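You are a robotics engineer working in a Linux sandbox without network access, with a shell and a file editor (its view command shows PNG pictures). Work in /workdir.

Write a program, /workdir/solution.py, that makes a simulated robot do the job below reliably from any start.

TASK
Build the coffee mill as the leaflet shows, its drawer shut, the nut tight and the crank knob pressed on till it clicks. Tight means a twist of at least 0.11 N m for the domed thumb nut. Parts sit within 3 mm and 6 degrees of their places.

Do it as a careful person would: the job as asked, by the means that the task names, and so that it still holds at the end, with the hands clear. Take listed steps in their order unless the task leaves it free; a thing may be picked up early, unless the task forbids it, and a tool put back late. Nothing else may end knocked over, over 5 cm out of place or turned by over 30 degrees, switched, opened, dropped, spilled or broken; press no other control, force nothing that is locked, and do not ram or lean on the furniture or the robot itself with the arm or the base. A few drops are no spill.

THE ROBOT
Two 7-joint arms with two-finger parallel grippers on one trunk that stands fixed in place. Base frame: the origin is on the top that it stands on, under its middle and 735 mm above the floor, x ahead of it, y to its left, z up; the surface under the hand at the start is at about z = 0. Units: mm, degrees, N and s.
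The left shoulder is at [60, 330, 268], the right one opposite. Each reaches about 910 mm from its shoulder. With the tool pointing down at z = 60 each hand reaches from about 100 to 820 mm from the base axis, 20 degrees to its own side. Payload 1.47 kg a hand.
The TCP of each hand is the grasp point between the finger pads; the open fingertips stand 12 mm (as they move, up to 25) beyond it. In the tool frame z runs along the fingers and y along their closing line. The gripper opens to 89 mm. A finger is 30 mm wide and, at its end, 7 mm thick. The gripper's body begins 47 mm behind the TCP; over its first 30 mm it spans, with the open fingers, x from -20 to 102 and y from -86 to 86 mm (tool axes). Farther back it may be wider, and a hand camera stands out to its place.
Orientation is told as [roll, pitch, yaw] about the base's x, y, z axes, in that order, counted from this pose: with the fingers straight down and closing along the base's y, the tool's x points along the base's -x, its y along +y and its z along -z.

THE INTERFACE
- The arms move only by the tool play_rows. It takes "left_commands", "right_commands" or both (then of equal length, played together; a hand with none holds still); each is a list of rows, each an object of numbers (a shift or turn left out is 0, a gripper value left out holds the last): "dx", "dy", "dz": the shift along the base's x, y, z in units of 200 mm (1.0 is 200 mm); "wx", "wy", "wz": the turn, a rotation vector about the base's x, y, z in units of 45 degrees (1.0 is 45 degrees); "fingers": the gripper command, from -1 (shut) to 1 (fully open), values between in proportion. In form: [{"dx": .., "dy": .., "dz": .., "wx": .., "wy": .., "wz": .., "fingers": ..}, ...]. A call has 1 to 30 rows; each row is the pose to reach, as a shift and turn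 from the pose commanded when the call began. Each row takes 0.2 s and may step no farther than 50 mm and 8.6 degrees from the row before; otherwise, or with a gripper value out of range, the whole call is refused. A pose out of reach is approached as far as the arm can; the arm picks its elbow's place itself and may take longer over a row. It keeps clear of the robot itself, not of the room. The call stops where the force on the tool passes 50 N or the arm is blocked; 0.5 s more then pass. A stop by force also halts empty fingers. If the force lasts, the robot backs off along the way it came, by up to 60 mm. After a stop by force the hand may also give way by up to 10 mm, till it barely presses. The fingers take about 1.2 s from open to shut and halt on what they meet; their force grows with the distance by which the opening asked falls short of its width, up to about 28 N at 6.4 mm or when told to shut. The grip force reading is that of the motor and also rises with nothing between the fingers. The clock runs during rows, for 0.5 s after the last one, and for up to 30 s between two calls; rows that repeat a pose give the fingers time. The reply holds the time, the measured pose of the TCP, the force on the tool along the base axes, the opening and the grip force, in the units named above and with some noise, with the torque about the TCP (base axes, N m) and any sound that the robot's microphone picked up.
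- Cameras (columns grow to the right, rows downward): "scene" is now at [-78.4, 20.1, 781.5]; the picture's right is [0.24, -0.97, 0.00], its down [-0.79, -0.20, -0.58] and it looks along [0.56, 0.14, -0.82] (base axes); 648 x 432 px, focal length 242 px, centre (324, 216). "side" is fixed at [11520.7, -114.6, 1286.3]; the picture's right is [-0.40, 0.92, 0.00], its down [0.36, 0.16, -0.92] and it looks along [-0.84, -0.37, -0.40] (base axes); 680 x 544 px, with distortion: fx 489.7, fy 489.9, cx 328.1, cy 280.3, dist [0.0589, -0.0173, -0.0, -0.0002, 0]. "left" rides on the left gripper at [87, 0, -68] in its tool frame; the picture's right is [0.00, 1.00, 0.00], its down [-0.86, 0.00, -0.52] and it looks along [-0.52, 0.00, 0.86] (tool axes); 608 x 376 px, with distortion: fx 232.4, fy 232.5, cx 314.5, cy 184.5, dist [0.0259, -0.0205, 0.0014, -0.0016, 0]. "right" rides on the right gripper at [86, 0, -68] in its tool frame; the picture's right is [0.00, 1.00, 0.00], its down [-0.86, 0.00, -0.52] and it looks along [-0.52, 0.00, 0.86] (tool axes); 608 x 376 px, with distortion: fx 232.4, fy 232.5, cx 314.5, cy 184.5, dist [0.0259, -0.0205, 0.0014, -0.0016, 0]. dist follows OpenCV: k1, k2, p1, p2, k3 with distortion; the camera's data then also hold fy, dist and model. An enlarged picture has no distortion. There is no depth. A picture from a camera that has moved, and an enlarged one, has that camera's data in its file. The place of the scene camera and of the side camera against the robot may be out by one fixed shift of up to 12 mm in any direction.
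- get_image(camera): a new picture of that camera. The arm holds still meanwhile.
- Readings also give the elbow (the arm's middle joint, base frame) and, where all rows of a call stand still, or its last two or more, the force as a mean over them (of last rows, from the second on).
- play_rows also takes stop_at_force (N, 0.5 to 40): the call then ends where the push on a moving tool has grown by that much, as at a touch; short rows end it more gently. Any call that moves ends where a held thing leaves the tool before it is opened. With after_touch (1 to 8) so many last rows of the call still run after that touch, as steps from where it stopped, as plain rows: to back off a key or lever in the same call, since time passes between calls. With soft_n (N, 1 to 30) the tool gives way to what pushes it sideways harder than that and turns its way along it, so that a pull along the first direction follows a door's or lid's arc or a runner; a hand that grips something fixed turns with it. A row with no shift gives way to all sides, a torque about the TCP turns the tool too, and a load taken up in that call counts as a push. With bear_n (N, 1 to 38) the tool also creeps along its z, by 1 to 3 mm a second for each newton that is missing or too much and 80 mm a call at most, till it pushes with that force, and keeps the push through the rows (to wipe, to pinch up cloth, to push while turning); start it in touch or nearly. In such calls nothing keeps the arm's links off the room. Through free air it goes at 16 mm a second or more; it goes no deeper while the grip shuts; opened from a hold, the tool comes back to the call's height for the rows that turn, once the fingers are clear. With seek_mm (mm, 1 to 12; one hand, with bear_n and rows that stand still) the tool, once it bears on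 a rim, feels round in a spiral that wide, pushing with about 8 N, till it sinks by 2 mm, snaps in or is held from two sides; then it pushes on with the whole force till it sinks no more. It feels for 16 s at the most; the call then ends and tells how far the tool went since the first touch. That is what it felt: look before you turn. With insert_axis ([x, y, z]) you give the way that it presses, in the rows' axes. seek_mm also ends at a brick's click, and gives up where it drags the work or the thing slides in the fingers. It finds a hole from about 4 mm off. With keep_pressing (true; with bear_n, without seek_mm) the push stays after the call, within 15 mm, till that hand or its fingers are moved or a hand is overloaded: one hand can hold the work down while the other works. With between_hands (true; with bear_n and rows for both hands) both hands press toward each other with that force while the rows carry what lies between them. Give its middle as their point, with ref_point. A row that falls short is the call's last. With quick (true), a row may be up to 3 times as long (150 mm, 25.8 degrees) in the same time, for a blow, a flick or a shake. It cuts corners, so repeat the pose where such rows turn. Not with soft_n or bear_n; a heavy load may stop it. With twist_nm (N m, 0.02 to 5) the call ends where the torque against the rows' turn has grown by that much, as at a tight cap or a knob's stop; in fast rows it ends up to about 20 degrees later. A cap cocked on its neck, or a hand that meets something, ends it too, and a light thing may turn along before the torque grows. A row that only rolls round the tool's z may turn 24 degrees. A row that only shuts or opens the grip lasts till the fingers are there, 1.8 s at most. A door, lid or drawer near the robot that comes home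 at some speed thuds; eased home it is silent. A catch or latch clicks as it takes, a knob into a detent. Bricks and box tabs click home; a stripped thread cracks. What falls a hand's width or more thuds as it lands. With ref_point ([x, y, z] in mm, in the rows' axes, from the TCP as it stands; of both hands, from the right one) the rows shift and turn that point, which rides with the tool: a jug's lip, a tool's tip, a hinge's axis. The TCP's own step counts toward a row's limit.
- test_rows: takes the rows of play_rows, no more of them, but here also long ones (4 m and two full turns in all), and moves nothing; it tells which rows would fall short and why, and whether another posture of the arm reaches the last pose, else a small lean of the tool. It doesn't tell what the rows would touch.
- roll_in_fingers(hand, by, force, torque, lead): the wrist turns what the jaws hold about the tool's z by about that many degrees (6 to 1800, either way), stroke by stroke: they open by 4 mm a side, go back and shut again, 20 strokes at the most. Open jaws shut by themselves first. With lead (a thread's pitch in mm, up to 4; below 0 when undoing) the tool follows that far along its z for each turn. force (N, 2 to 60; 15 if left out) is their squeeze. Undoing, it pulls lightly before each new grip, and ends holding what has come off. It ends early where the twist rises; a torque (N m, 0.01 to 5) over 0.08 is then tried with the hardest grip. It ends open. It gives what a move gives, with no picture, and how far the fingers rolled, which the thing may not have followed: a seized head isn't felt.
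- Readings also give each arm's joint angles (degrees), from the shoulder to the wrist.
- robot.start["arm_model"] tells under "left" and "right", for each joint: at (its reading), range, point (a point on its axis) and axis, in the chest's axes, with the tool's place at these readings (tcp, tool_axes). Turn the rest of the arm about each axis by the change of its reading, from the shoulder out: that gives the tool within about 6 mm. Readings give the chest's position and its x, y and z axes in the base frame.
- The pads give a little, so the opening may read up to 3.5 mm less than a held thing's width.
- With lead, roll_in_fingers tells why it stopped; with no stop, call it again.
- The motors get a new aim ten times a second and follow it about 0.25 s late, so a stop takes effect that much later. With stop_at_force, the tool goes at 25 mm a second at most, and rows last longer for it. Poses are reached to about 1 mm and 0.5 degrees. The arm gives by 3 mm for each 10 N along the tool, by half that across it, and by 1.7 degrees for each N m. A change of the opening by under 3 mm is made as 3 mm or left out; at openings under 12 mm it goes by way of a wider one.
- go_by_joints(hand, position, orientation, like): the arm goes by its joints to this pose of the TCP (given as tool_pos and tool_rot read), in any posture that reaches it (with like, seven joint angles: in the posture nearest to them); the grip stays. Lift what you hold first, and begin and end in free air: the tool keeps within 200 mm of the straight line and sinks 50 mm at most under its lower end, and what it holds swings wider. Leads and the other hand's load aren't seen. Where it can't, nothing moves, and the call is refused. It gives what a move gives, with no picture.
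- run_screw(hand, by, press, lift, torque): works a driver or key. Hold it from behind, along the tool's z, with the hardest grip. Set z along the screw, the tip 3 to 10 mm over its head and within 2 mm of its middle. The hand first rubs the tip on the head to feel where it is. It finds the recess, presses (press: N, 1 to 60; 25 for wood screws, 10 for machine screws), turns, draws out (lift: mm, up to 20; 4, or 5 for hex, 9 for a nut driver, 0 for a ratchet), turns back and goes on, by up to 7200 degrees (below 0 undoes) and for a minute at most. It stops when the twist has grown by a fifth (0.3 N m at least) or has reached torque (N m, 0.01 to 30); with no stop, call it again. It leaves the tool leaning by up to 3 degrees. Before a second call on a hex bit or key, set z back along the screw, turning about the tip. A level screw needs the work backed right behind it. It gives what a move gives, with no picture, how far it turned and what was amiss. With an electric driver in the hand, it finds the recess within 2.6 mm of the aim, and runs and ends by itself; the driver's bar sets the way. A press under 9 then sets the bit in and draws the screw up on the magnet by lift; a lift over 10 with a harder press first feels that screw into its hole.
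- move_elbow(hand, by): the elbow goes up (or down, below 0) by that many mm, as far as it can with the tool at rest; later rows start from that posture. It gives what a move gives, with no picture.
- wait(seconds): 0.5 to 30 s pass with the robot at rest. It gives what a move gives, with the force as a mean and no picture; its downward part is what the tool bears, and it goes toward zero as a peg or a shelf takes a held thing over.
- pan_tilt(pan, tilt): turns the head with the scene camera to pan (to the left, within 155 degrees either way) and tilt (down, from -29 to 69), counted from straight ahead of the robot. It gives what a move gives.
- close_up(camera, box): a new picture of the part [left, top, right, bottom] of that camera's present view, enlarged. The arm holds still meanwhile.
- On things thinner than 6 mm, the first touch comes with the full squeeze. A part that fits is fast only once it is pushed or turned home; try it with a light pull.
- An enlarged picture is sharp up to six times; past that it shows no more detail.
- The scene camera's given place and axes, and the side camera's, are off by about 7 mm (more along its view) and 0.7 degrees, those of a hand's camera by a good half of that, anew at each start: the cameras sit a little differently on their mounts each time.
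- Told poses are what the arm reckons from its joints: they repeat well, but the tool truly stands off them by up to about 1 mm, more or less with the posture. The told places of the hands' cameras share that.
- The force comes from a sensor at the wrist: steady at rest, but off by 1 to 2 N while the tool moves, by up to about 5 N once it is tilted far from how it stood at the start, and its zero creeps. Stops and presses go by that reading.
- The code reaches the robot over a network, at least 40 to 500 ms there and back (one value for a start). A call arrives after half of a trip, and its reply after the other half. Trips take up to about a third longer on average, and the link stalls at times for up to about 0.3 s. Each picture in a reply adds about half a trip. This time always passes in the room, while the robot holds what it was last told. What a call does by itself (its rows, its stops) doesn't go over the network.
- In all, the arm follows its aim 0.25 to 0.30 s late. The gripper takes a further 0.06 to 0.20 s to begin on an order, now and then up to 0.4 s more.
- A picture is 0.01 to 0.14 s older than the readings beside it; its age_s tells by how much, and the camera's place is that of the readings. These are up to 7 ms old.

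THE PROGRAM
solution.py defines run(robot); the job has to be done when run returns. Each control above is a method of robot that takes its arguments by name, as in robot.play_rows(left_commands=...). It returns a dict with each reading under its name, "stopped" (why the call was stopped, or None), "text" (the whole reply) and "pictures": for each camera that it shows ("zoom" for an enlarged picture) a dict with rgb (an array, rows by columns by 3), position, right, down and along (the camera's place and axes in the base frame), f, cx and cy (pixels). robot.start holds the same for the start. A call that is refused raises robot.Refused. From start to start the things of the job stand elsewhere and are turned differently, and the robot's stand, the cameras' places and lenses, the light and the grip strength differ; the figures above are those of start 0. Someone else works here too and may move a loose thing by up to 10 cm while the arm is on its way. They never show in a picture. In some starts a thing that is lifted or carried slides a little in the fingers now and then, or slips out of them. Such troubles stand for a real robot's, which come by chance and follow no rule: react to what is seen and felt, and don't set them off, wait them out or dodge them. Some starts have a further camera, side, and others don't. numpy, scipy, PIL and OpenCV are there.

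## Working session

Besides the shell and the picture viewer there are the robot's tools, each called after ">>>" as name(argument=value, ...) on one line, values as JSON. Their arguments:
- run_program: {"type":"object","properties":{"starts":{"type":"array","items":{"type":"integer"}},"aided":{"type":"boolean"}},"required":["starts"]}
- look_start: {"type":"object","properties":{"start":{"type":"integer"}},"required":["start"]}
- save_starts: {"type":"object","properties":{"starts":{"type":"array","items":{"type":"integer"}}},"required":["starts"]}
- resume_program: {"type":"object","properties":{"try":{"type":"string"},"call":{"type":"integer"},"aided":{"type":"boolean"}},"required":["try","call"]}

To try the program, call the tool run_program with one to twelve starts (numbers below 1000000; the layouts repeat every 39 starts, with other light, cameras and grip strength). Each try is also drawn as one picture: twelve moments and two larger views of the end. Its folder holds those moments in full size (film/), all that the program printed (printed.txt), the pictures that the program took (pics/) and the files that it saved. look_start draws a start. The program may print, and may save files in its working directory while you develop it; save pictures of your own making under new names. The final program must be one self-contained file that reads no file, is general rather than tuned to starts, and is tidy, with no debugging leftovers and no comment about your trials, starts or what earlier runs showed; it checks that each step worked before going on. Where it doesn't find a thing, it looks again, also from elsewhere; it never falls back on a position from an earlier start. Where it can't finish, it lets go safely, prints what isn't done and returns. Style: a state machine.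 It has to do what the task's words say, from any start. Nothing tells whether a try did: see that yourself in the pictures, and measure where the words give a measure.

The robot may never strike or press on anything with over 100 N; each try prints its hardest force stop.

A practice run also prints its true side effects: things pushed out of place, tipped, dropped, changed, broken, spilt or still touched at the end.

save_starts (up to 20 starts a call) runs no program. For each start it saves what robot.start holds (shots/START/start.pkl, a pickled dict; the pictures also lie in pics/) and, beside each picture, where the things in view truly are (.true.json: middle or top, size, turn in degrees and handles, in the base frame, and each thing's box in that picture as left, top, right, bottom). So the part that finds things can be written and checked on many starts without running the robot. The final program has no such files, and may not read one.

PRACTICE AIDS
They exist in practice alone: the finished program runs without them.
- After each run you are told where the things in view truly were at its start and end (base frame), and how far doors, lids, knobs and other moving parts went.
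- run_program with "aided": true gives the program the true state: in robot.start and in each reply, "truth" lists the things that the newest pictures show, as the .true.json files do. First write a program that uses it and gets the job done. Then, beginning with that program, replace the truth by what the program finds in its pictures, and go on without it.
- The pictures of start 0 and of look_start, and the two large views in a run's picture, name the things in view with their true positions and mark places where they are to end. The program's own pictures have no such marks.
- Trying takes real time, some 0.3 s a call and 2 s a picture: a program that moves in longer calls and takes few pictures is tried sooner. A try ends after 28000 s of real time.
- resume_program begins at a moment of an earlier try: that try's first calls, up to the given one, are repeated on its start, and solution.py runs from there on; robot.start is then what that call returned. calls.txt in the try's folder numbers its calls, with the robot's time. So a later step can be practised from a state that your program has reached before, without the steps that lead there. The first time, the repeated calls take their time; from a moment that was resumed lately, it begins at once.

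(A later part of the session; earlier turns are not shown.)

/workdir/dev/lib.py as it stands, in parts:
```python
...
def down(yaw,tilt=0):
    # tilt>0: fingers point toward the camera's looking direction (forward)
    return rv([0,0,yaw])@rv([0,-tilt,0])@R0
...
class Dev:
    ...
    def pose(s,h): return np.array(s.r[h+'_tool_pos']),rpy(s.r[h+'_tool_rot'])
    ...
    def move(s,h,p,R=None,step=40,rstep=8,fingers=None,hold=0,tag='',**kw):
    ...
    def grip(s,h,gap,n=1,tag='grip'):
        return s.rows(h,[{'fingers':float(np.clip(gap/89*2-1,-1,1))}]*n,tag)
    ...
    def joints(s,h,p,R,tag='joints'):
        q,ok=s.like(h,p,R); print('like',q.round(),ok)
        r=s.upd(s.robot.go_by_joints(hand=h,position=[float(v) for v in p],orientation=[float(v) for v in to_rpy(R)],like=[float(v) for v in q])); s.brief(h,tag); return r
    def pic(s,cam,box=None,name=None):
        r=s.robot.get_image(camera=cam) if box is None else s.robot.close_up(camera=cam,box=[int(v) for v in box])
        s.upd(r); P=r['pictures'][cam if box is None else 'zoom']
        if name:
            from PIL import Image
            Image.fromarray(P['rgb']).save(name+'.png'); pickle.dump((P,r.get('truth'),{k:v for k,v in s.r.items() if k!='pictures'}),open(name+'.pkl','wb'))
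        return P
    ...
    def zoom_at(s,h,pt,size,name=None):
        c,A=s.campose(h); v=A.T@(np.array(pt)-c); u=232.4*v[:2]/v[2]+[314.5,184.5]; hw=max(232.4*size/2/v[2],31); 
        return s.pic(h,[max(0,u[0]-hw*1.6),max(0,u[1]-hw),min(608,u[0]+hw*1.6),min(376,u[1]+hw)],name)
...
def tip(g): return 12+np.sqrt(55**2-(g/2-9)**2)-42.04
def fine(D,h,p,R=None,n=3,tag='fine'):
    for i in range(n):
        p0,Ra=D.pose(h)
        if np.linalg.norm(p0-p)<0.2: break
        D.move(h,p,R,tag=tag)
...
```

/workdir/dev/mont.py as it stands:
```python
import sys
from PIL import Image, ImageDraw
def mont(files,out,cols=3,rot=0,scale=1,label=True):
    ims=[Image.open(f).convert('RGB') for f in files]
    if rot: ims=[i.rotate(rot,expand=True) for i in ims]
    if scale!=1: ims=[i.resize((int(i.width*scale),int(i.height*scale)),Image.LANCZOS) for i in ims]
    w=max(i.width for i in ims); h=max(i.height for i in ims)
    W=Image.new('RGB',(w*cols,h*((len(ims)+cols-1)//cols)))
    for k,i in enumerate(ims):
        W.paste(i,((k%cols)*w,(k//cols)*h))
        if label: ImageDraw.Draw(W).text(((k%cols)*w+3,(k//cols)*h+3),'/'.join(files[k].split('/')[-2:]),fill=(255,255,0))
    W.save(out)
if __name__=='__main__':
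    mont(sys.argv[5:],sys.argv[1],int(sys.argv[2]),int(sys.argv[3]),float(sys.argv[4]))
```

View /tmp/a.png

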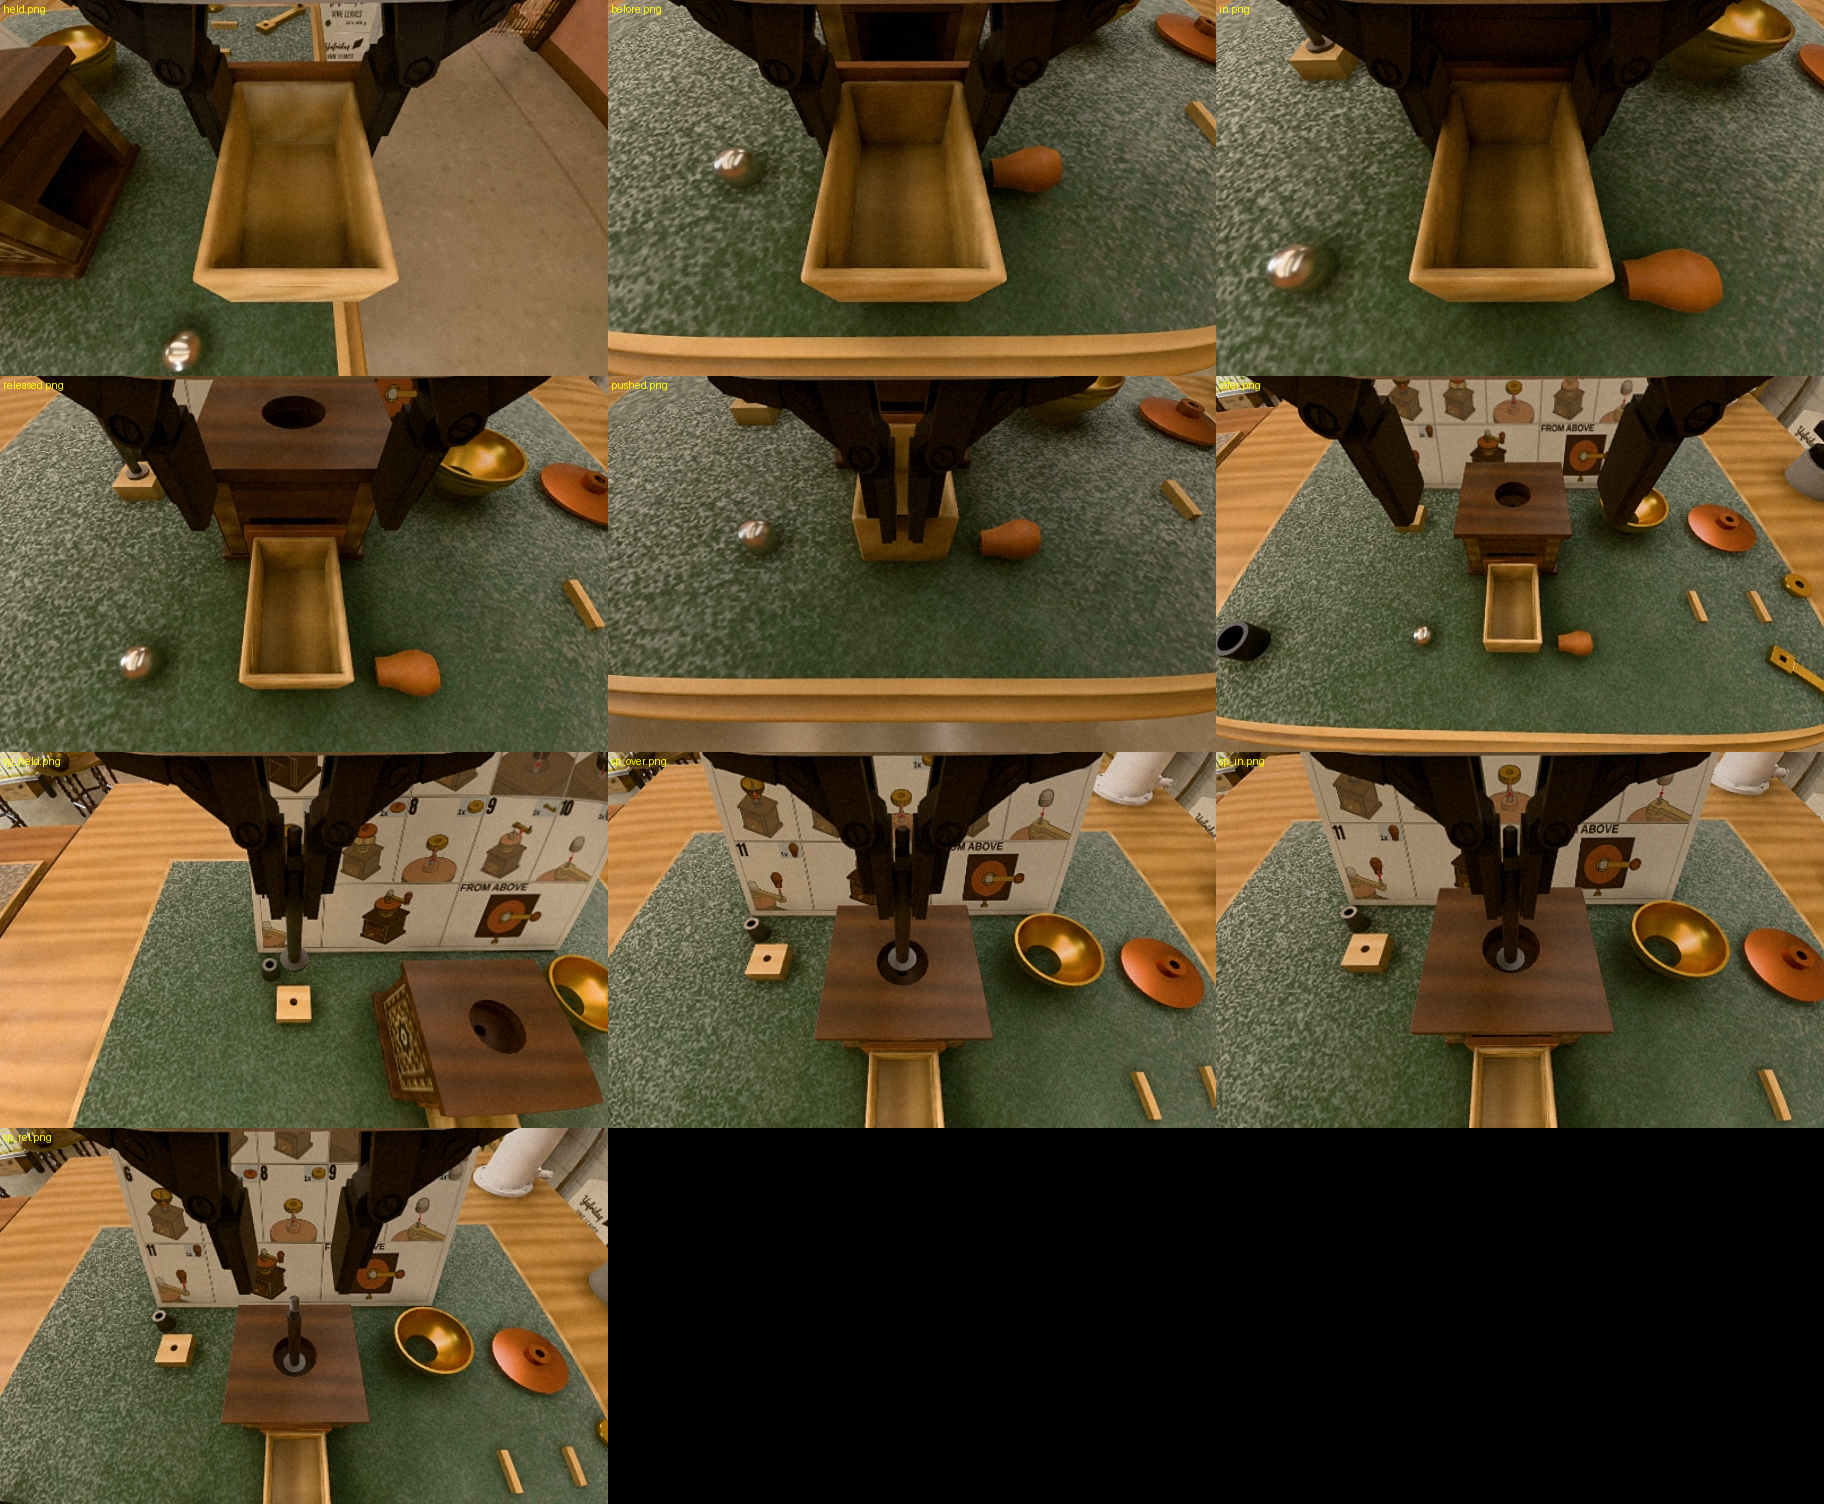

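```bash
cd /workdir; cat >> dev/lib.py <<'E'
def show(D,*names):
    for n in names:
        for k,t in D.T.items():
            if n in k: print('   TRUE',k,t['centre'],'yaw',t['yaw'],'tilt',t['tilt'],t['foot_top_z'])
E
cat > dev/p.sh <<'E'
cd /workdir; cd $(ls -d runs/*/ | tail -1); pwd; sed -e 's/ q \[[^]]*\]//' -e "s/'stops so far[^']*'//" -e 's/the force on the tool changed by as much as was asked.*/TOUCH/' printed.txt | grep -v '^fine' | cut -c1-${W:-330}
E
cat > solution.py <<'E'
import sys; sys.path.insert(0,'/workdir/dev')
from lib import *
Z=8.7
def run(robot):
    D=Dev(robot); h='left'
    D.move('right',[400,-330,380])
    print('--- drawer')
    g=np.array([544.7+20,353.8,Z+24+tip(59)])
    D.move(h,[450,353,200]); D.move(h,g+[0,0,100],down(1))
    D.move(h,g,down(0),fingers=0.8)
    D.grip(h,0); D.move(h,g+[0,0,60],hold=3); D.pic(h,name='held')
    face=152.1+52
    p=np.array([555.5,face+74+15,g[2]+11])
    D.move(h,p+[0,0,80],down(135)); D.move(h,p+[0,0,80],down(270)); D.move(h,p); fine(D,h,p,down(270)); D.pic(h,name='before')
    D.move(h,p+[0,-62,0],stop_at_force=5,step=4,tag='insert'); D.pic(h,name='in')
    D.grip(h,80); p=D.pose(h)[0]; D.move(h,p+[0,0,50]); D.pic(h,name='released'); show(D,'drawer')
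    D.move(h,[555.5,face+47+26+15+20,p[2]+50],fingers=-1); 
    D.move(h,[555.5,face+47+26+15+20,Z+22+24],stop_at_force=5)
    D.move(h,[555.5,face+26+15-5,Z+22+24],stop_at_force=6,step=3,tag='push'); D.pic(h,name='pushed'); show(D,'drawer')
    D.move(h,[555.5,face+70,Z+46]); D.move(h,[555.5,face+70,220],fingers=1); D.pic(h,name='after')
    show(D,'drawer','case')
    print('--- spindle')
    g=np.array([715.6,106.8,Z+127-40+tip(10)])
    D.move(h,g+[0,0,80],fingers=-0.2); D.move(h,g); fine(D,h,g,down(270)); D.grip(h,0)
    D.move(h,g+[0,0,25],step=3,stop_at_force=10,tag='lift'); D.move(h,g+[0,0,110],hold=3)
    p=np.array([555.5,152.1,g[2]+110]); D.move(h,p); p[2]=g[2]+80+3; D.move(h,p); fine(D,h,p,down(270))
    D.move(h,p-[0,0,30],stop_at_force=5,step=2,tag='insert')
    D.grip(h,40); D.move(h,D.pose(h)[0]+[0,0,60]); D.zoom_at(h,[555.5,152.1,170],90,name='sp_rel')
    show(D,'spindle')
    print('--- cone')
    g=np.array([745.8,60.8,Z+14+tip(20)])
    D.move(h,[700,150,260]); D.move(h,[g[0],g[1],260],down(180,-18)); 
    R=down(180,-18); g=np.array([745.8,60.8,Z+14+4.6])-R[:,2]*(tip(20)-3)
    D.move(h,g+[0,0,60],R,fingers=0); D.move(h,g,R,stop_at_force=5); fine(D,h,g,R); D.grip(h,0); D.move(h,g+[0,0,60],R); D.zoom_at(h,D.pose(h)[0]+R[:,2]*25,70,'cone_held'); show(D,'cone')
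    D.move(h,g+[0,0,200],R); d=np.array([470-745.8,230-60.8,0]); D.move(h,g+d+[0,0,200],R); D.move(h,g+d+[0,0,20],R); D.move(h,g+d-[0,0,3],R,stop_at_force=3,step=2); D.grip(h,45); D.move(h,g+d+[0,0,60],R); D.pic(h); show(D,'cone')
    R=down(180); g=np.array([470,230,Z+13+tip(20)]); D.move(h,g+[0,0,50],R);  D.move(h,g,R,stop_at_force=5); fine(D,h,g,R); D.grip(h,0); D.move(h,g+[0,0,60],R); D.zoom_at(h,D.pose(h)[0]+R[:,2]*25,70,'cone_held2'); show(D,'cone')
    p=np.array([555.5,152.1,196+4+13+tip(20)]); D.move(h,[470,230,p[2]+15],R); D.move(h,p+[0,0,15],R); D.zoom_at(h,p-[0,0,30],90,'cone_over'); D.move(h,p,R); fine(D,h,p,R)
    D.move(h,p-[0,0,84],R,stop_at_force=4,step=3,tag='down'); D.pic(h,name='cone_down'); show(D,'cone','spindle'); D.grip(h,45); D.move(h,p+[0,0,10],R); D.zoom_at(h,[555.5,152.1,120],110,'cone_done'); show(D,'cone','spindle')
E
```

```text
(no output)
```

>>> run_program(starts=[0], aided=true)

```text
start 0: the program ran to its end; ended at 145 s after 80 calls; force stops 4, the hardest at 67 N; side effects: none; picture: runs/009_start0/film.png
truly, at the start (base frame, mm): grounds drawer middle [578.0, 355.0, 34.0], turned -90.0 degrees; mill spindle middle [715.0, 108.0, 73.0], turned 180.0 degrees; cone burr middle [745.0, 62.0, 22.0], turned -176.0 degrees; ring burr middle [863.0, 302.0, 24.0], turned -93.0 degrees; bean hopper middle [385.0, 108.0, 31.0], turned 180.0 degrees; copper hopper lid middle [244.0, 122.0, 21.0], turned -94.0 degrees; setting ring middle [183.0, 219.0, 13.0], turned 13.0 degrees; mill crank middle [228.0, 336.0, 22.0], turned 139.0 degrees; domed thumb nut middle [657.0, 290.0, 19.0], turned 46.0 degrees; wooden crank knob middle [484.0, 296.0, 21.0], turned -92.0 degrees; coffee mill leaflet middle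 [555.0, -63.0, 142.0], turned 180.0 degrees; inlaid mill case middle [555.0, 152.0, 58.0], turned 180.0 degrees; coffee mill board middle [555.0, 108.0, 14.0], turned 180.0 degrees
truly, at the end (base frame, mm): grounds drawer middle [575.0, 357.0, 34.0], turned -93.0 degrees; mill spindle middle [674.0, 152.0, 17.0], turned 16.0 degrees; cone burr middle [435.0, 237.0, 20.0], turned -54.0 degrees; ring burr middle [863.0, 302.0, 24.0], turned -93.0 degrees; bean hopper middle [385.0, 108.0, 31.0], turned 180.0 degrees; copper hopper lid middle [244.0, 122.0, 21.0], turned -94.0 degrees; setting ring middle [183.0, 219.0, 13.0], turned 13.0 degrees; mill crank middle [228.0, 336.0, 22.0], turned 139.0 degrees; domed thumb nut middle [657.0, 290.0, 19.0], turned 46.0 degrees; wooden crank knob middle [484.0, 296.0, 21.0], turned -92.0 degrees; inlaid mill case middle [508.0, 130.0, 58.0], turned 163.0 degrees; coffee mill board middle [555.0, 108.0, 14.0], turned 180.0 degrees; coffee mill leaflet middle [555.0, -63.0, 142.0], turned 180.0 degrees
N']
 t 124.6 left [469.8, 231.4, 104.5] [-0.4, 0.0, 180.0] F [0.0, 0.0, -0.2] M [0.0, 0.01, 0.0] gap 30.0 gf 19.3 q [113.2, -80.3, -80.1, 130.1, -76.4, 91.5, 64.3] stop None ['stops so far: 4, the hardest at 67 N']
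   TRUE cone burr [435.0, 237.0, 20.0] yaw -54.0 tilt 101 [1.0, 39.0]
 t 127.3 left [470.1, 229.8, 253.7] [-0.2, -0.2, 180.0] F [0.2, -0.1, -0.1] M [0.0, 0.03, 0.0] gap 30.0 gf 19.1 q [116.7, -71.3, -63.3, 117.2, -60.3, 103.7, 61.9] stop None ['stops so far: 4, the hardest at 67 N']
 t 128.8 left [556.0, 151.7, 252.3] [0.2, -0.1, -179.9] F [0.3, -0.4, -0.1] M [0.05, 0.06, 0.0] gap 30.0 gf 19.0 q [138.5, -66.2, -75.1, 95.2, -64.3, 101.3, 59.5] stop None ['stops so far: 4, the hardest at 67 N']
 t 130.6 left [555.1, 152.5, 237.8] [0.1, 0.2, -180.0] F [0.3, -0.3, 0.2] M [0.04, 0.06, 0.01] gap 30.0 gf 20.1 q [137.5, -67.1, -76.0, 97.5, -65.2, 99.6, 60.1] stop None ['stops so far: 4, the hardest at 67 N']
fine t 131.8 left [555.2, 152.8, 237.7] [0.0, 0.3, -179.9] F [0.1, -0.2, 0.2] M [0.02, 0.01, 0.01] gap 30.0 gf 19.1 q [137.5, -67.0, -76.0, 97.6, -65.2, 99.6, 60.1] stop None ['stops so far: 4, the hardest at 67 N']
fine t 133.0 left [555.4, 151.7, 238.7] [0.2, -0.2, -179.9] F [0.3, 0.0, 0.0] M [0.01, 0.05, 0.01] gap 30.0 gf 19.3 q [137.9, -67.0, -76.1, 96.8, -64.8, 99.9, 59.9] stop None ['stops so far: 4, the hardest at 67 N']
fine t 134.1 left [555.6, 151.7, 237.8] [-0.3, -0.3, -179.9] F [0.3, -0.2, 0.1] M [0.02, 0.05, 0.01] gap 30.0 gf 19.4 q [138.3, -66.7, -76.5, 96.6, -64.8, 100.1, 59.9] stop None ['stops so far: 4, the hardest at 67 N']
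down t 140.6 left [556.0, 152.3, 153.8] [0.0, 0.1, 179.6] F [0.2, 0.0, 0.0] M [0.0, 0.04, 0.0] gap 30.0 gf 18.7 q [135.7, -73.1, -82.4, 104.9, -71.9, 92.6, 61.8] stop None ['stops so far: 4, the hardest at 67 N']
   TRUE cone burr [435.0, 237.0, 20.0] yaw -54.0 tilt 101 [1.0, 39.0]
   TRUE mill spindle [674.0, 152.0, 17.0] yaw 16.0 tilt 94 [-3.0, 37.0]
grip t 142.7 left [556.0, 152.3, 153.9] [0.1, 0.1, 179.6] F [0.1, 0.0, 0.2] M [-0.01, 0.01, 0.01] gap 44.9 gf 0.3 q [135.7, -73.1, -82.4, 104.9, -71.8, 92.6, 61.8] stop None ['stops so far: 4, the hardest at 67 N']
 t 144.2 left [555.4, 152.1, 248.1] [-0.3, 0.1, -179.8] F [0.1, -0.1, 0.1] M [0.02, 0.02, 0.0] gap 44.9 gf 0.1 q [138.4, -66.4, -75.4, 95.9, -64.8, 101.1, 60.0] stop None ['stops so far: 4, the hardest at 67 N']
   TRUE cone burr [435.0, 237.0, 20.0] yaw -54.0 tilt 101 [1.0, 39.0]
   TRUE mill spindle [674.0, 152.0, 17.0] yaw 16.0 tilt 94 [-3.0, 37.0]
```

```bash
cd /workdir; sh dev/p.sh; cd $(ls -d runs/*/ | tail -1); python3 /workdir/dev/mont.py /tmp/a.png 3 180 1 $(ls -tr *.pkl | sed s/pkl/png/)
```

```text
/workdir/runs/009_start0
 t 3.2 right [400.4, -328.8, 380.1] [0.0, 0.0, 0.0] F [-0.1, -0.1, -0.1] M [0.01, -0.02, 0.0] gap 88.9 gf 0.1 stop None []
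--- drawer
 t 4.9 left [450.4, 353.7, 199.9] [0.0, 0.2, 0.0] F [0.2, 0.0, 0.0] M [0.0, 0.02, 0.0] gap 88.9 gf 0.0 stop None []
 t 7.0 left [564.7, 353.2, 153.4] [0.0, -0.1, 0.7] F [0.0, 0.0, 0.2] M [0.0, 0.0, -0.01] gap 88.9 gf 0.0 stop None []
 t 8.5 left [564.3, 354.1, 53.9] [0.0, -0.1, 0.3] F [0.2, 0.2, 0.3] M [-0.03, 0.03, -0.01] gap 80.0 gf 0.1 stop None []
grip t 10.8 left [563.9, 353.3, 53.8] [0.1, -0.2, 0.2] F [0.5, -0.4, 0.0] M [0.02, 0.04, -0.01] gap 58.9 gf 26.9 stop None []
 t 12.5 left [564.5, 353.8, 113.7] [0.2, -0.1, 0.2] F [0.1, 0.2, -0.2] M [-0.03, 0.01, -0.01] gap 46.0 gf 0.8 stop stopped in row 5 (left hand): the held thing left the tool; the commanded pose is now the measured one ['stopped in row 5 (left hand): the held thing left the tool; the commanded pose is now the measured one']
 t 17.6 left [555.5, 293.1, 144.1] [0.1, 0.0, 135.0] F [0.0, 0.1, -0.1] M [-0.01, 0.01, 0.0] gap 0.0 gf 20.5 stop None []
 t 21.9 left [555.9, 292.7, 145.5] [-0.1, 0.1, -89.7] F [0.2, 0.2, -0.2] M [-0.03, 0.03, 0.0] gap 0.0 gf 20.2 stop None []
 t 23.4 left [554.8, 293.2, 64.2] [-0.2, 0.1, -90.0] F [0.1, 0.0, 0.0] M [0.01, 0.0, 0.0] gap 0.0 gf 20.4 stop None []
insert t 31.8 left [555.5, 230.4, 64.6] [0.3, 0.2, -90.0] F [-0.2, 0.0, -0.2] M [0.01, -0.02, 0.0] gap 0.0 gf 20.9 stop None []
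grip t 34.6 left [555.4, 230.7, 64.5] [0.3, 0.2, -89.9] F [0.0, -0.1, -0.1] M [0.01, 0.0, 0.0] gap 79.6 gf 0.0 stop None []
 t 35.9 left [555.0, 230.9, 114.6] [0.4, 0.2, -89.9] F [0.1, 0.1, 0.0] M [-0.01, 0.01, 0.0] gap 79.6 gf 0.0 stop None []
   TRUE grounds drawer [575.0, 356.0, 34.0] yaw -93.0 tilt 0 [9.0, 59.0]
 t 38.2 left [556.0, 312.4, 114.2] [0.4, 0.1, -90.3] F [-0.2, 0.0, -0.2] M [0.02, -0.03, 0.0] gap 7.0 gf 1.2 stop None []
 t 41.7 left [555.6, 311.6, 55.0] [0.4, 0.2, -90.3] F [-0.1, 0.0, -0.2] M [0.0, -0.02, 0.0] gap 0.0 gf 22.7 stop None []
push t 47.4 left [555.4, 239.9, 53.9] [0.3, 0.2, -90.3] F [0.0, 0.1, 0.1] M [-0.01, 0.0, 0.0] gap 0.0 gf 22.7 stop None []
   TRUE grounds drawer [575.0, 357.0, 34.0] yaw -93.0 tilt 0 [9.0, 59.0]
 t 49.4 left [555.3, 275.2, 55.7] [0.4, 0.2, -90.3] F [0.0, 0.0, -0.1] M [-0.01, 0.0, 0.0] gap 0.0 gf 22.5 stop None []
 t 51.3 left [555.2, 273.3, 220.3] [0.6, 0.1, -90.2] F [0.0, 0.2, -0.2] M [-0.02, -0.01, 0.01] gap 88.9 gf 0.0 stop None []
   TRUE grounds drawer [575.0, 357.0, 34.0] yaw -93.0 tilt 0 [9.0, 59.0]
   TRUE inlaid mill case [555.0, 152.0, 58.0] yaw 180.0 tilt 0 [9.0, 107.0]
--- spindle
 t 54.5 left [711.2, 112.5, 200.2] [0.2, 0.0, -90.3] F [-0.1, 0.1, -0.2] M [0.0, -0.02, 0.0] gap 35.9 gf 0.1 stop None ['left hand out of reach, approached as far as the arm can: row 6 (row 6: joint 1 at its end (1 is at the shoulder); short by 7.0 mm and 0.0 degrees)']
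 t 56.1 left [714.8, 106.7, 120.9] [0.2, 0.1, -90.4] F [-0.2, 0.0, 0.0] M [0.01, -0.02, 0.0] gap 35.9 gf 0.0 stop None []
grip t 61.6 left [715.4, 106.5, 121.0] [0.2, 0.0, -89.9] F [-0.2, -0.1, -0.2] M [0.01, 0.01, 0.0] gap 10.1 gf 28.2 stop None []
lift t 64.2 left [715.9, 106.4, 145.6] [0.2, 0.0, -89.9] F [-0.1, -0.1, -0.9] M [0.02, -0.01, 0.0] gap 10.1 gf 27.8 stop None []
 t 65.5 left [714.3, 107.5, 185.9] [0.2, 0.0, -89.9] F [0.0, -0.4, -0.6] M [0.05, 0.0, 0.0] gap 10.1 gf 27.8 stop None ['left hand out of reach, approached as far as the arm can: row 2 (row 2: joint 1 at its end (1 is at the shoulder); short by 16.0 mm and 0.0 degrees)']
 t 67.6 left [558.4, 152.0, 236.8] [2.1, -0.5, -89.6] F [7.0, -1.3, 7.3] M [-0.21, -0.76, 0.08] gap 11.7 gf 27.7 stop None []
 t 68.7 left [556.4, 153.0, 202.5] [2.7, -0.4, -89.4] F [7.4, -1.0, 2.4] M [-0.14, -0.72, 0.2] gap 16.4 gf 23.1 stop None []
insert t 76.3 left [555.5, 152.5, 174.8] [0.0, -0.1, -89.9] F [-0.1, 1.0, 3.1] M [-0.13, 0.01, -0.02] gap 10.1 gf 27.9 stop None []
grip t 78.0 left [555.8, 152.4, 173.2] [0.0, -0.1, -89.9] F [0.0, 0.1, -0.1] M [-0.02, 0.01, 0.0] gap 40.2 gf 0.1 stop None []
 t 79.4 left [554.8, 151.9, 233.3] [0.0, -0.1, -90.0] F [0.2, 0.0, -0.2] M [0.01, 0.03, 0.0] gap 40.2 gf 0.1 stop None []
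   TRUE mill spindle [674.0, 152.0, 17.0] yaw 16.0 tilt 94 [-3.0, 37.0]
--- cone
 t 82.6 left [700.7, 150.6, 261.1] [0.0, -0.1, -90.0] F [0.1, 0.0, -0.1] M [-0.01, 0.02, -0.01] gap 40.2 gf 0.0 stop None []
 t 84.8 left [720.8, 111.0, 260.2] [4.3, 8.2, -130.6] F [-0.1, -0.2, 0.0] M [0.01, 0.01, -0.01] gap 40.2 gf 0.0 stop None ['left hand out of reach, approached as far as the arm can: row 6 (row 6: joint 1 at its end (1 is at the shoulder); short by 6.0 mm and 4.0 degrees)']
 t 87.1 left [739.6, 61.5, 107.9] [0.0, 17.8, -179.8] F [-0.2, -0.2, 0.2] M [0.01, 0.0, 0.0] gap 44.1 gf 0.1 stop None []
 t 90.6 left [739.0, 60.0, 53.8] [0.0, 18.3, -179.6] F [0.1, -0.3, 0.6] M [-0.02, 0.07, -0.01] gap 44.1 gf 0.1 stop stopped in row 2 (left hand): TOUCH
grip t 95.7 left [738.5, 62.0, 40.7] [0.5, 17.7, -179.8] F [-3.0, 2.5, 5.9] M [0.11, 0.08, 0.04] gap 23.8 gf 27.8 stop None []
 t 97.8 left [738.7, 59.0, 104.6] [0.3, 17.9, -179.9] F [0.3, 0.1, -0.5] M [-0.02, 0.05, -0.02] gap 23.8 gf 27.6 stop None []
   TRUE cone burr [747.0, 59.0, 85.0] yaw -177.0 tilt 0 [72.0, 98.0]
 t 100.2 left [738.6, 61.7, 248.1] [0.0, 18.0, 179.9] F [0.7, 0.2, -0.7] M [-0.02, 0.08, -0.02] gap 23.8 gf 28.0 stop None []
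 t 103.0 left [462.9, 229.5, 247.6] [0.0, 18.2, 179.9] F [0.4, -0.2, -0.4] M [0.01, 0.07, 0.0] gap 23.8 gf 27.3 stop None []
 t 105.0 left [463.8, 230.4, 127.1] [0.7, 19.7, 180.0] F [0.8, 1.9, -0.4] M [0.01, 0.07, 0.01] gap 23.8 gf 27.7 stop stopped in row 5 (left hand): the force on the tool passed its limit at 62 N (the readings are from after the stop); the commanded pose is now the measured one [, 'stopped in row 5 (left hand): the force on the to
 t 106.6 left [464.3, 230.7, 122.5] [0.7, 19.6, 179.9] F [-0.3, 1.4, -0.5] M [0.02, 0.08, -0.01] gap 23.8 gf 27.8 stop stopped in row 4 (left hand): TOUCH
grip t 108.4 left [463.3, 230.5, 122.7] [0.4, 19.5, 179.9] F [-0.9, 2.9, -0.9] M [0.05, 0.09, -0.02] gap 44.9 gf 0.1 stop None []
 t 109.6 left [463.9, 226.5, 116.2] [1.2, 18.4, -179.9] F [-1.0, -3.5, 11.9] M [-0.3, 0.0, -0.03] gap 47.6 gf 3.4 stop None []
   TRUE cone burr [435.0, 237.0, 20.0] yaw -54.0 tilt 101 [1.0, 39.0]
 t 111.8 left [469.1, 231.5, 95.4] [-0.1, -0.1, 179.4] F [-6.3, 2.8, 11.9] M [-0.42, -0.04, -0.17] gap 48.4 gf 0.2 stop None []
 t 113.1 left [469.1, 232.8, 97.6] [-0.2, -0.2, 179.6] F [-2.6, 3.7, 6.1] M [-0.16, -0.01, -0.05] gap 47.6 gf 0.0 stop stopped in row 1 (left hand): TOUCH
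grip t 123.3 left [473.2, 229.8, 88.4] [6.8, 2.0, 178.8] F [-1.8, 0.2, 5.8] M [-0.21, 0.02, -0.07] gap 30.0 gf 19.4 stop None []
 t 124.6 left [469.8, 231.4, 104.5] [-0.4, 0.0, 180.0] F [0.0, 0.0, -0.2] M [0.0, 0.01, 0.0] gap 30.0 gf 19.3 stop None []
   TRUE cone burr [435.0, 237.0, 20.0] yaw -54.0 tilt 101 [1.0, 39.0]
 t 127.3 left [470.1, 229.8, 253.7] [-0.2, -0.2, 180.0] F [0.2, -0.1, -0.1] M [0.0, 0.03, 0.0] gap 30.0 gf 19.1 stop None []
 t 128.8 left [556.0, 151.7, 252.3] [0.2, -0.1, -179.9] F [0.3, -0.4, -0.1] M [0.05, 0.06, 0.0] gap 30.0 gf 19.0 stop None []
 t 130.6 left [555.1, 152.5, 237.8] [0.1, 0.2, -180.0] F [0.3, -0.3, 0.2] M [0.04, 0.06, 0.01] gap 30.0 gf 20.1 stop None []
down t 140.6 left [556.0, 152.3, 153.8] [0.0, 0.1, 179.6] F [0.2, 0.0, 0.0] M [0.0, 0.04, 0.0] gap 30.0 gf 18.7 stop None []
   TRUE cone burr [435.0, 237.0, 20.0] yaw -54.0 tilt 101 [1.0, 39.0]
   TRUE mill spindle [674.0, 152.0, 17.0] yaw 16.0 tilt 94 [-3.0, 37.0]
grip t 142.7 left [556.0, 152.3, 153.9] [0.1, 0.1, 179.6] F [0.1, 0.0, 0.2] M [-0.01, 0.01, 0.01] gap 44.9 gf 0.3 stop None []
 t 144.2 left [555.4, 152.1, 248.1] [-0.3, 0.1, -179.8] F [0.1, -0.1, 0.1] M [0.02, 0.02, 0.0] gap 44.9 gf 0.1 stop None []
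   TRUE cone burr [435.0, 237.0, 20.0] yaw -54.0 tilt 101 [1.0, 39.0]
   TRUE mill spindle [674.0, 152.0, 17.0] yaw 16.0 tilt 94 [-3.0, 37.0]
```

View /tmp/a.png

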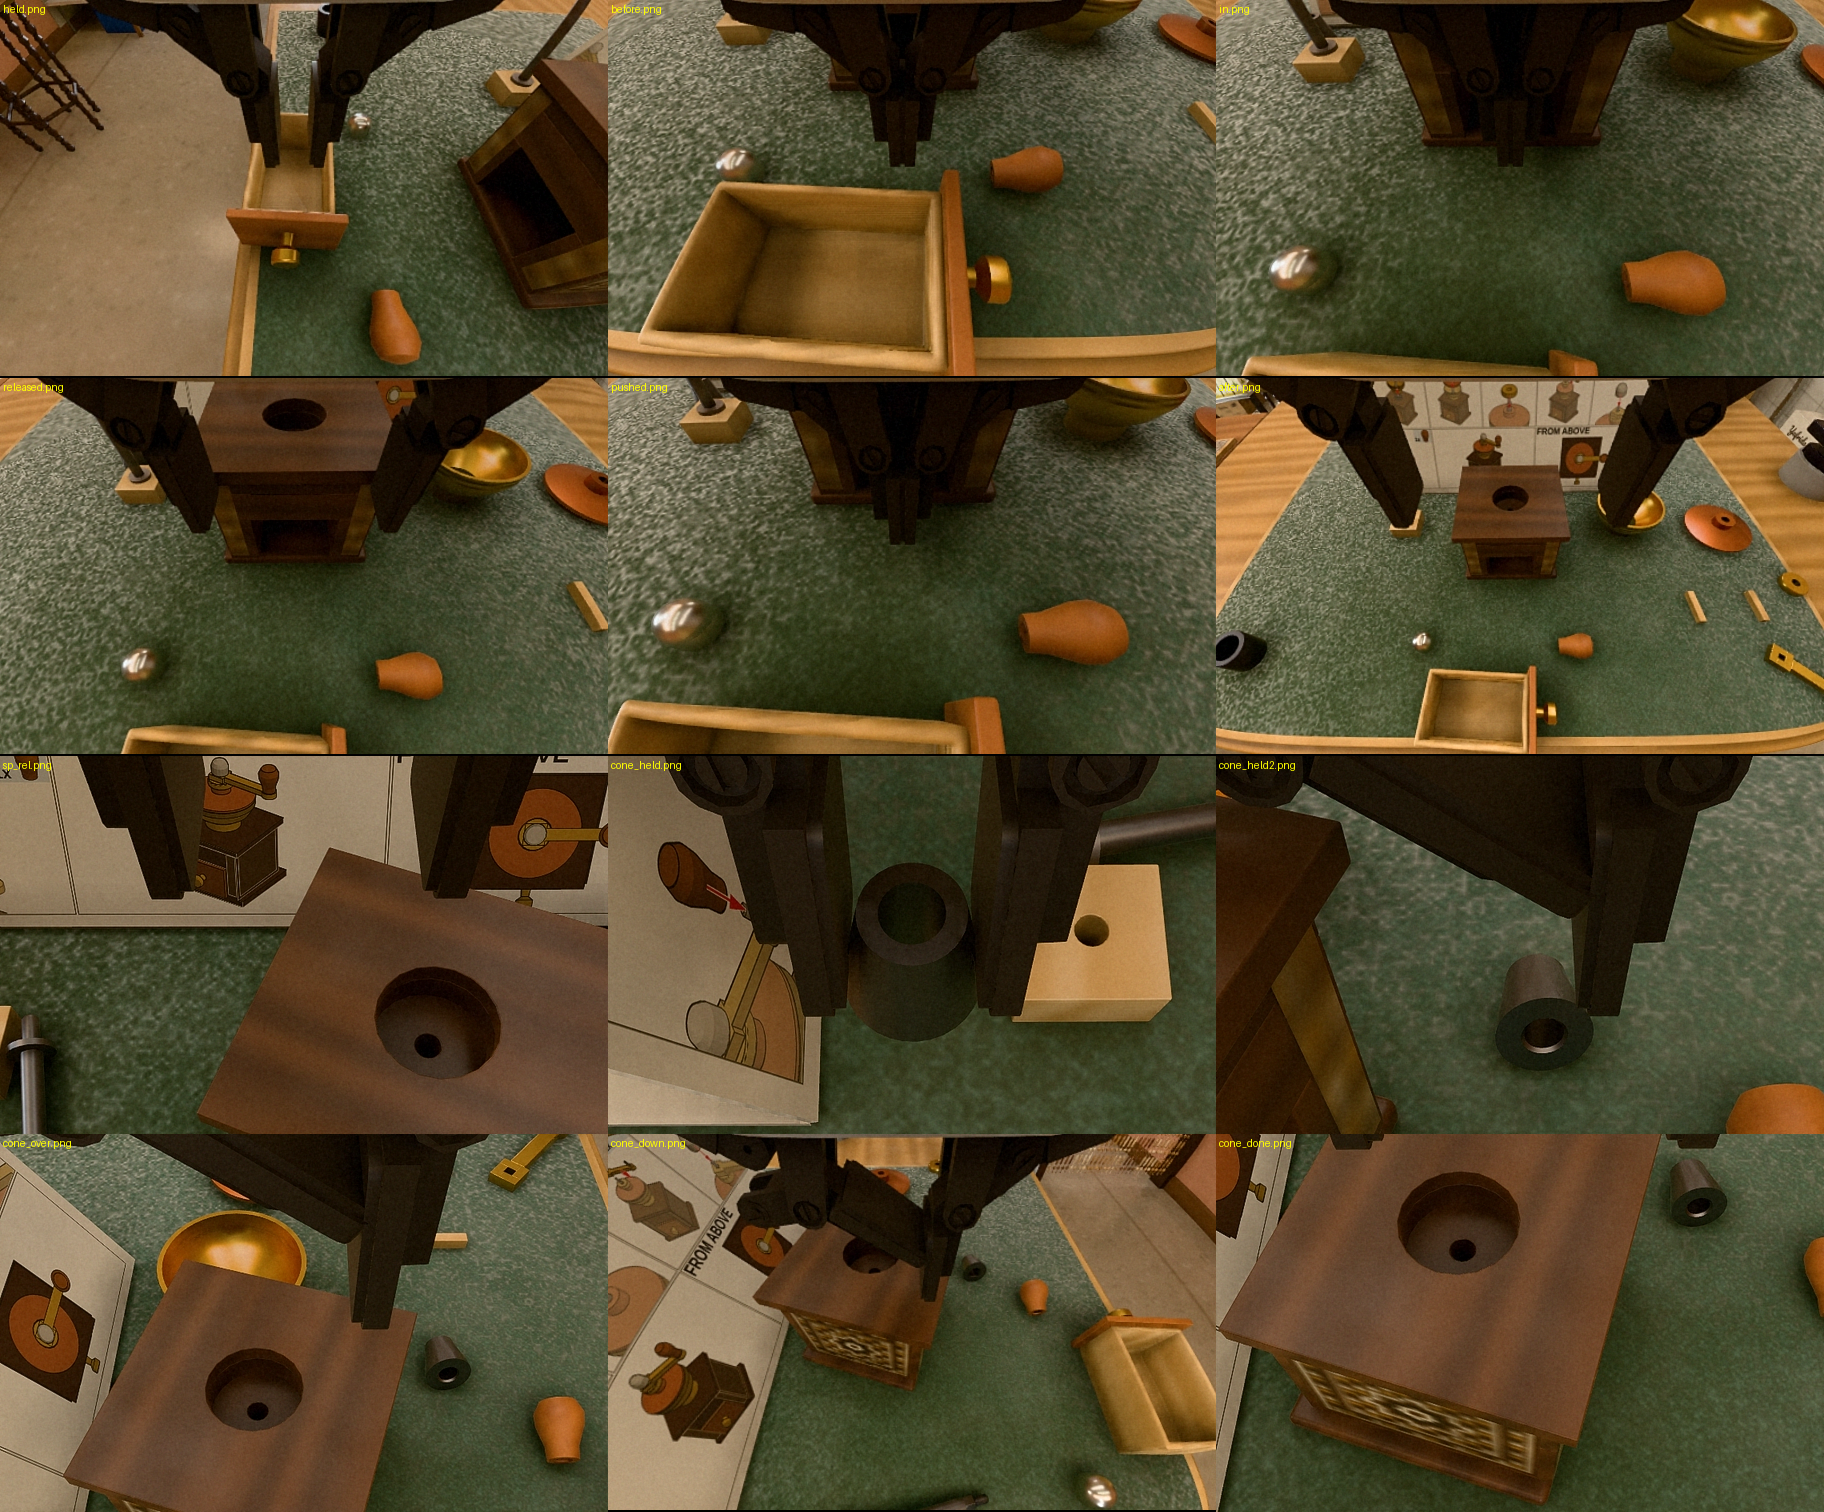

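```bash
cd /workdir; cat >> dev/lib.py <<'E'
Z=8.7
def over(D,h,p,R,z,fingers=None):
    p0=D.pose(h)[0]
    if p0[2]<z-1: D.move(h,[p0[0],p0[1],z],tag='up',fingers=fingers)
    D.joints(h,[p[0],p[1],z],R)
def must(r):
    if r['stopped']: raise SystemExit('stopped: '+r['stopped'])
def pick(D,h,g,R,op,z=260,name=None,lift=30):
    g=np.array(g,float); over(D,h,g,R,z); must(D.move(h,g+[0,0,35],R,fingers=op/44.5-1,hold=2)); must(D.move(h,g,R,stop_at_force=5,step=5)); fine(D,h,g,R,2); D.grip(h,0)
    must(D.move(h,g+[0,0,lift],R,hold=3,tag='lifted'))
    if name: D.zoom_at(h,D.pose(h)[0]+R[:,2]*25,name[1],name[0])
E
cat > solution.py <<'E'
import sys; sys.path.insert(0,'/workdir/dev')
from lib import *
def run(robot):
    D=Dev(robot); h='left'
    D.move('right',[400,-330,380])
    print('--- drawer')
    g=np.array([544.7+20,353.8,Z+26+tip(59)])
    pick(D,h,g,down(180),80,300,lift=45)
    face=152.1+52
    p=np.array([555.5,face+74+15,g[2]+11.3])
    D.move(h,[p[0],p[1]+40,g[2]+45],down(90)); D.move(h,p,down(90)); fine(D,h,p,down(90))
    must(D.move(h,p+[0,-64,0],stop_at_force=5,step=4,tag='insert')); D.pic(h,name='in')
    D.grip(h,80); p=D.pose(h)[0]; D.move(h,p+[0,0,50]); D.pic('scene'); show(D,'drawer')
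    over(D,h,[555.5,face+47+26+15+20],down(270),150); D.grip(h,0)
    D.move(h,[555.5,face+47+26+15+20,Z+22+24],stop_at_force=5);  D.pic(h,name='released');
    D.move(h,[555.5,face+26+15-8,Z+22+24],stop_at_force=6,step=3,tag='push'); D.pic(h,name='pushed'); show(D,'drawer','case')
    D.move(h,[555.5,face+70,Z+46]); D.move(h,[555.5,face+70,220],fingers=1); D.pic(h,name='after')
    show(D,'drawer','case')
    print('--- cone nearer')
    R=down(180,-18); g=np.array([745.8,60.8,Z+13+4.6])-R[:,2]*(tip(20)-3)
    pick(D,h,g,R,40,260,('cone_held',70)); show(D,'cone')
    d=np.array([420-745.8,260-60.8,0]); D.move(h,g+[0,0,160],R); must(D.move(h,g+d+[0,0,160],R)); must(D.move(h,g+d+[0,0,10],R)); D.move(h,g+d-[0,0,3],R,stop_at_force=3,step=2); D.grip(h,45); D.move(h,g+d+[0,0,60],R); D.pic(h); show(D,'cone')
    print('--- ring burr nearer')
    R=down(180,-40); g=np.array([863.4,301.3,Z+17])-R[:,2]*(tip(40)-12)
    pick(D,h,g,R,65,260,('rb_held',70),lift=60); show(D,'ring burr')
    d=np.array([620-863.4,345-301.3,0]); must(D.move(h,g+d+[0,0,60],R)); must(D.move(h,g+d+[0,0,10],R)); D.move(h,g+d-[0,0,3],R,stop_at_force=3,step=2); D.grip(h,65); D.move(h,g+d+[0,0,60],R); D.pic(h); show(D,'ring burr')
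    print('--- spindle')
    g=np.array([715.6,106.8,Z+127-40+tip(10)])
    pick(D,h,g,down(270),35,220,lift=110)
    p=np.array([555.5,152.1,g[2]+110]); must(D.move(h,p)); p[2]=g[2]+80+3; D.move(h,p); fine(D,h,p,down(270))
    D.move(h,p-[0,0,30],stop_at_force=5,step=2,tag='insert')
    D.grip(h,40); D.move(h,D.pose(h)[0]+[0,0,60]); D.zoom_at(h,[555.5,152.1,170],90,name='sp_rel')
    show(D,'spindle')
    print('--- cone')
    R=down(180); g=np.array([420,260,Z+13+tip(20)]); pick(D,h,g,R,45,260,('cone_held2',70)); show(D,'cone')
    p=np.array([555.5,152.1,196+4+13+tip(20)]); D.move(h,[g[0],g[1],p[2]+15],R); D.move(h,p+[0,0,15],R); D.zoom_at(h,p-[0,0,30],90,'cone_over'); D.move(h,p,R); fine(D,h,p,R)
    D.move(h,p-[0,0,84],R,stop_at_force=4,step=3,tag='down'); D.pic(h,name='cone_down'); show(D,'cone','spindle'); D.grip(h,45); D.move(h,p+[0,0,10],R); D.zoom_at(h,[555.5,152.1,120],110,'cone_done'); show(D,'cone','spindle')
    print('--- ring burr')
    R=down(180); g=np.array([620,345,Z+21+tip(40)]); pick(D,h,g,R,65,260,('rb_held2',70)); show(D,'ring burr')
    p=np.array([555.5,152.1,196+4+21+tip(40)]); D.move(h,[g[0],g[1],p[2]+15],R); D.move(h,p+[0,0,15],R); D.move(h,p-[0,0,70],R); fine(D,h,p-[0,0,70],R)
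    D.move(h,p-[0,0,100],R,stop_at_force=4,step=3,tag='down'); D.pic(h,name='rb_down'); show(D,'ring burr','spindle'); D.grip(h,60); D.move(h,p+[0,0,10],R); D.zoom_at(h,[555.5,152.1,120],110,'rb_done'); show(D,'ring burr','cone','spindle')
E
```

```text
(no output)
```

>>> run_program(starts=[0], aided=true)

```text
start 0: the program crashed; ended at 29 s after 14 calls; force stops 0; side effects: mill drawer is still touched; picture: runs/010_start0/film.png
truly, at the start (base frame, mm): grounds drawer middle [578.0, 355.0, 34.0], turned -90.0 degrees; mill spindle middle [715.0, 108.0, 73.0], turned 180.0 degrees; cone burr middle [745.0, 62.0, 22.0], turned -176.0 degrees; ring burr middle [863.0, 302.0, 24.0], turned -93.0 degrees; bean hopper middle [385.0, 108.0, 31.0], turned 180.0 degrees; copper hopper lid middle [244.0, 122.0, 21.0], turned -94.0 degrees; setting ring middle [183.0, 219.0, 13.0], turned 13.0 degrees; mill crank middle [228.0, 336.0, 22.0], turned 139.0 degrees; domed thumb nut middle [657.0, 290.0, 19.0], turned 46.0 degrees; wooden crank knob middle [484.0, 296.0, 21.0], turned -92.0 degrees; coffee mill leaflet middle [555.0, -63.0, 142.0], turned 180.0 degrees; inlaid mill case middle [555.0, 152.0, 58.0], turned 180.0 degrees; coffee mill board middle [555.0, 108.0, 14.0], turned 180.0 degrees
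truly, at the end (base frame, mm): grounds drawer middle [556.0, 265.0, 46.0], turned -180.0 degrees; mill spindle middle [715.0, 108.0, 73.0], turned 180.0 degrees; cone burr middle [745.0, 62.0, 22.0], turned -176.0 degrees; ring burr middle [863.0, 302.0, 24.0], turned -93.0 degrees; bean hopper middle [385.0, 108.0, 31.0], turned 180.0 degrees; copper hopper lid middle [244.0, 122.0, 21.0], turned -94.0 degrees; setting ring middle [183.0, 219.0, 13.0], turned 13.0 degrees; mill crank middle [228.0, 336.0, 22.0], turned 139.0 degrees; domed thumb nut middle [657.0, 290.0, 19.0], turned 46.0 degrees; wooden crank knob middle [484.0, 296.0, 21.0], turned -92.0 degrees; inlaid mill case middle [555.0, 150.0, 58.0], turned -180.0 degrees; coffee mill board middle [555.0, 108.0, 14.0], turned -180.0 degrees; coffee mill leaflet middle [555.0, -63.0, 142.0], turned 180.0 degrees
0.1, 179.9] F [0.1, -0.1, 0.1] M [0.01, 0.01, -0.01] gap 80.0 gf 0.1 q [5.0, 17.3, -7.8, 119.4, 2.8, 43.4, -4.5] stop None []
 t 12.4 left [564.5, 354.1, 55.8] [0.1, 0.1, 180.0] F [0.3, 0.0, 0.1] M [-0.01, 0.05, -0.01] gap 80.0 gf 0.1 q [4.2, 21.3, -7.1, 120.3, 4.3, 38.5, -5.8] stop None []
fine t 13.5 left [564.9, 354.2, 56.3] [0.2, -0.3, 180.0] F [0.2, 0.1, -0.1] M [-0.02, 0.03, -0.01] gap 80.0 gf 0.1 q [4.1, 21.5, -7.1, 119.7, 4.4, 39.3, -5.9] stop None []
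fine t 14.6 left [564.7, 352.9, 55.0] [0.1, 0.1, 179.9] F [0.1, 0.0, -0.2] M [0.0, 0.03, 0.0] gap 80.0 gf 0.1 q [4.3, 21.5, -7.1, 120.3, 4.3, 38.4, -5.7] stop None []
grip t 16.8 left [565.0, 353.3, 55.5] [0.0, 0.2, 180.0] F [-0.3, -0.1, 0.2] M [-0.03, 0.05, -0.03] gap 59.3 gf 26.6 q [4.3, 21.4, -7.1, 120.3, 4.2, 38.4, -5.7] stop None []
lifted t 18.8 left [564.7, 353.8, 101.0] [0.0, 0.2, 180.0] F [0.2, -0.1, -0.6] M [0.02, 0.03, -0.01] gap 59.3 gf 27.8 q [4.6, 16.2, -7.6, 118.9, 3.0, 44.9, -4.9] stop None []
 t 22.1 left [554.7, 333.4, 100.5] [-0.2, -0.2, 90.0] F [0.2, 0.0, -0.6] M [0.01, 0.03, -0.01] gap 59.3 gf 27.2 q [-5.1, 14.5, 4.9, 121.4, -2.0, 44.0, -88.9] stop None []
 t 23.4 left [556.0, 292.2, 66.9] [-0.1, -0.1, 90.1] F [0.0, -0.3, -0.7] M [0.03, -0.02, 0.0] gap 59.3 gf 27.8 q [-1.6, 18.8, 6.1, 121.9, -3.3, 39.4, -83.1] stop None []
fine t 24.6 left [555.4, 293.7, 66.4] [0.0, -0.1, 90.2] F [0.1, 0.0, -0.7] M [0.01, 0.01, -0.01] gap 59.3 gf 27.3 q [-1.8, 18.7, 6.1, 122.0, -3.2, 39.4, -83.3] stop None []
fine t 25.7 left [555.5, 292.5, 67.4] [0.0, -0.1, 89.7] F [0.0, -0.1, -0.8] M [0.02, 0.01, -0.01] gap 59.3 gf 27.3 q [-1.7, 18.7, 6.2, 121.9, -3.3, 39.6, -83.6] stop None []
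fine t 26.9 left [555.1, 293.9, 67.2] [0.5, 0.0, 90.2] F [0.2, 0.0, -0.7] M [0.02, 0.02, 0.0] gap 59.3 gf 27.8 q [-1.9, 18.9, 6.2, 121.4, -3.0, 40.3, -83.5] stop None []
insert t 29.1 left [556.1, 278.0, 67.1] [0.5, 0.0, 90.1] F [-0.1, 0.1, -0.8] M [-0.01, -0.02, 0.0] gap 58.9 gf 27.9 q [-0.6, 19.3, 6.8, 120.9, -3.3, 40.5, -81.6] stop stopped in row 7 (left hand): the force on the tool changed by as much as was asked; the commanded pose now lies on the row's line, as far along as the tool got ["stopped in row 7 (left hand): the force on the tool changed by as much as was asked; the commanded pose now lies on the row's line, as far along as the tool got"]
stopped: stopped in row 7 (left hand): the force on the tool changed by as much as was asked; the commanded pose now lies on the row's line, as far along as the tool got
```

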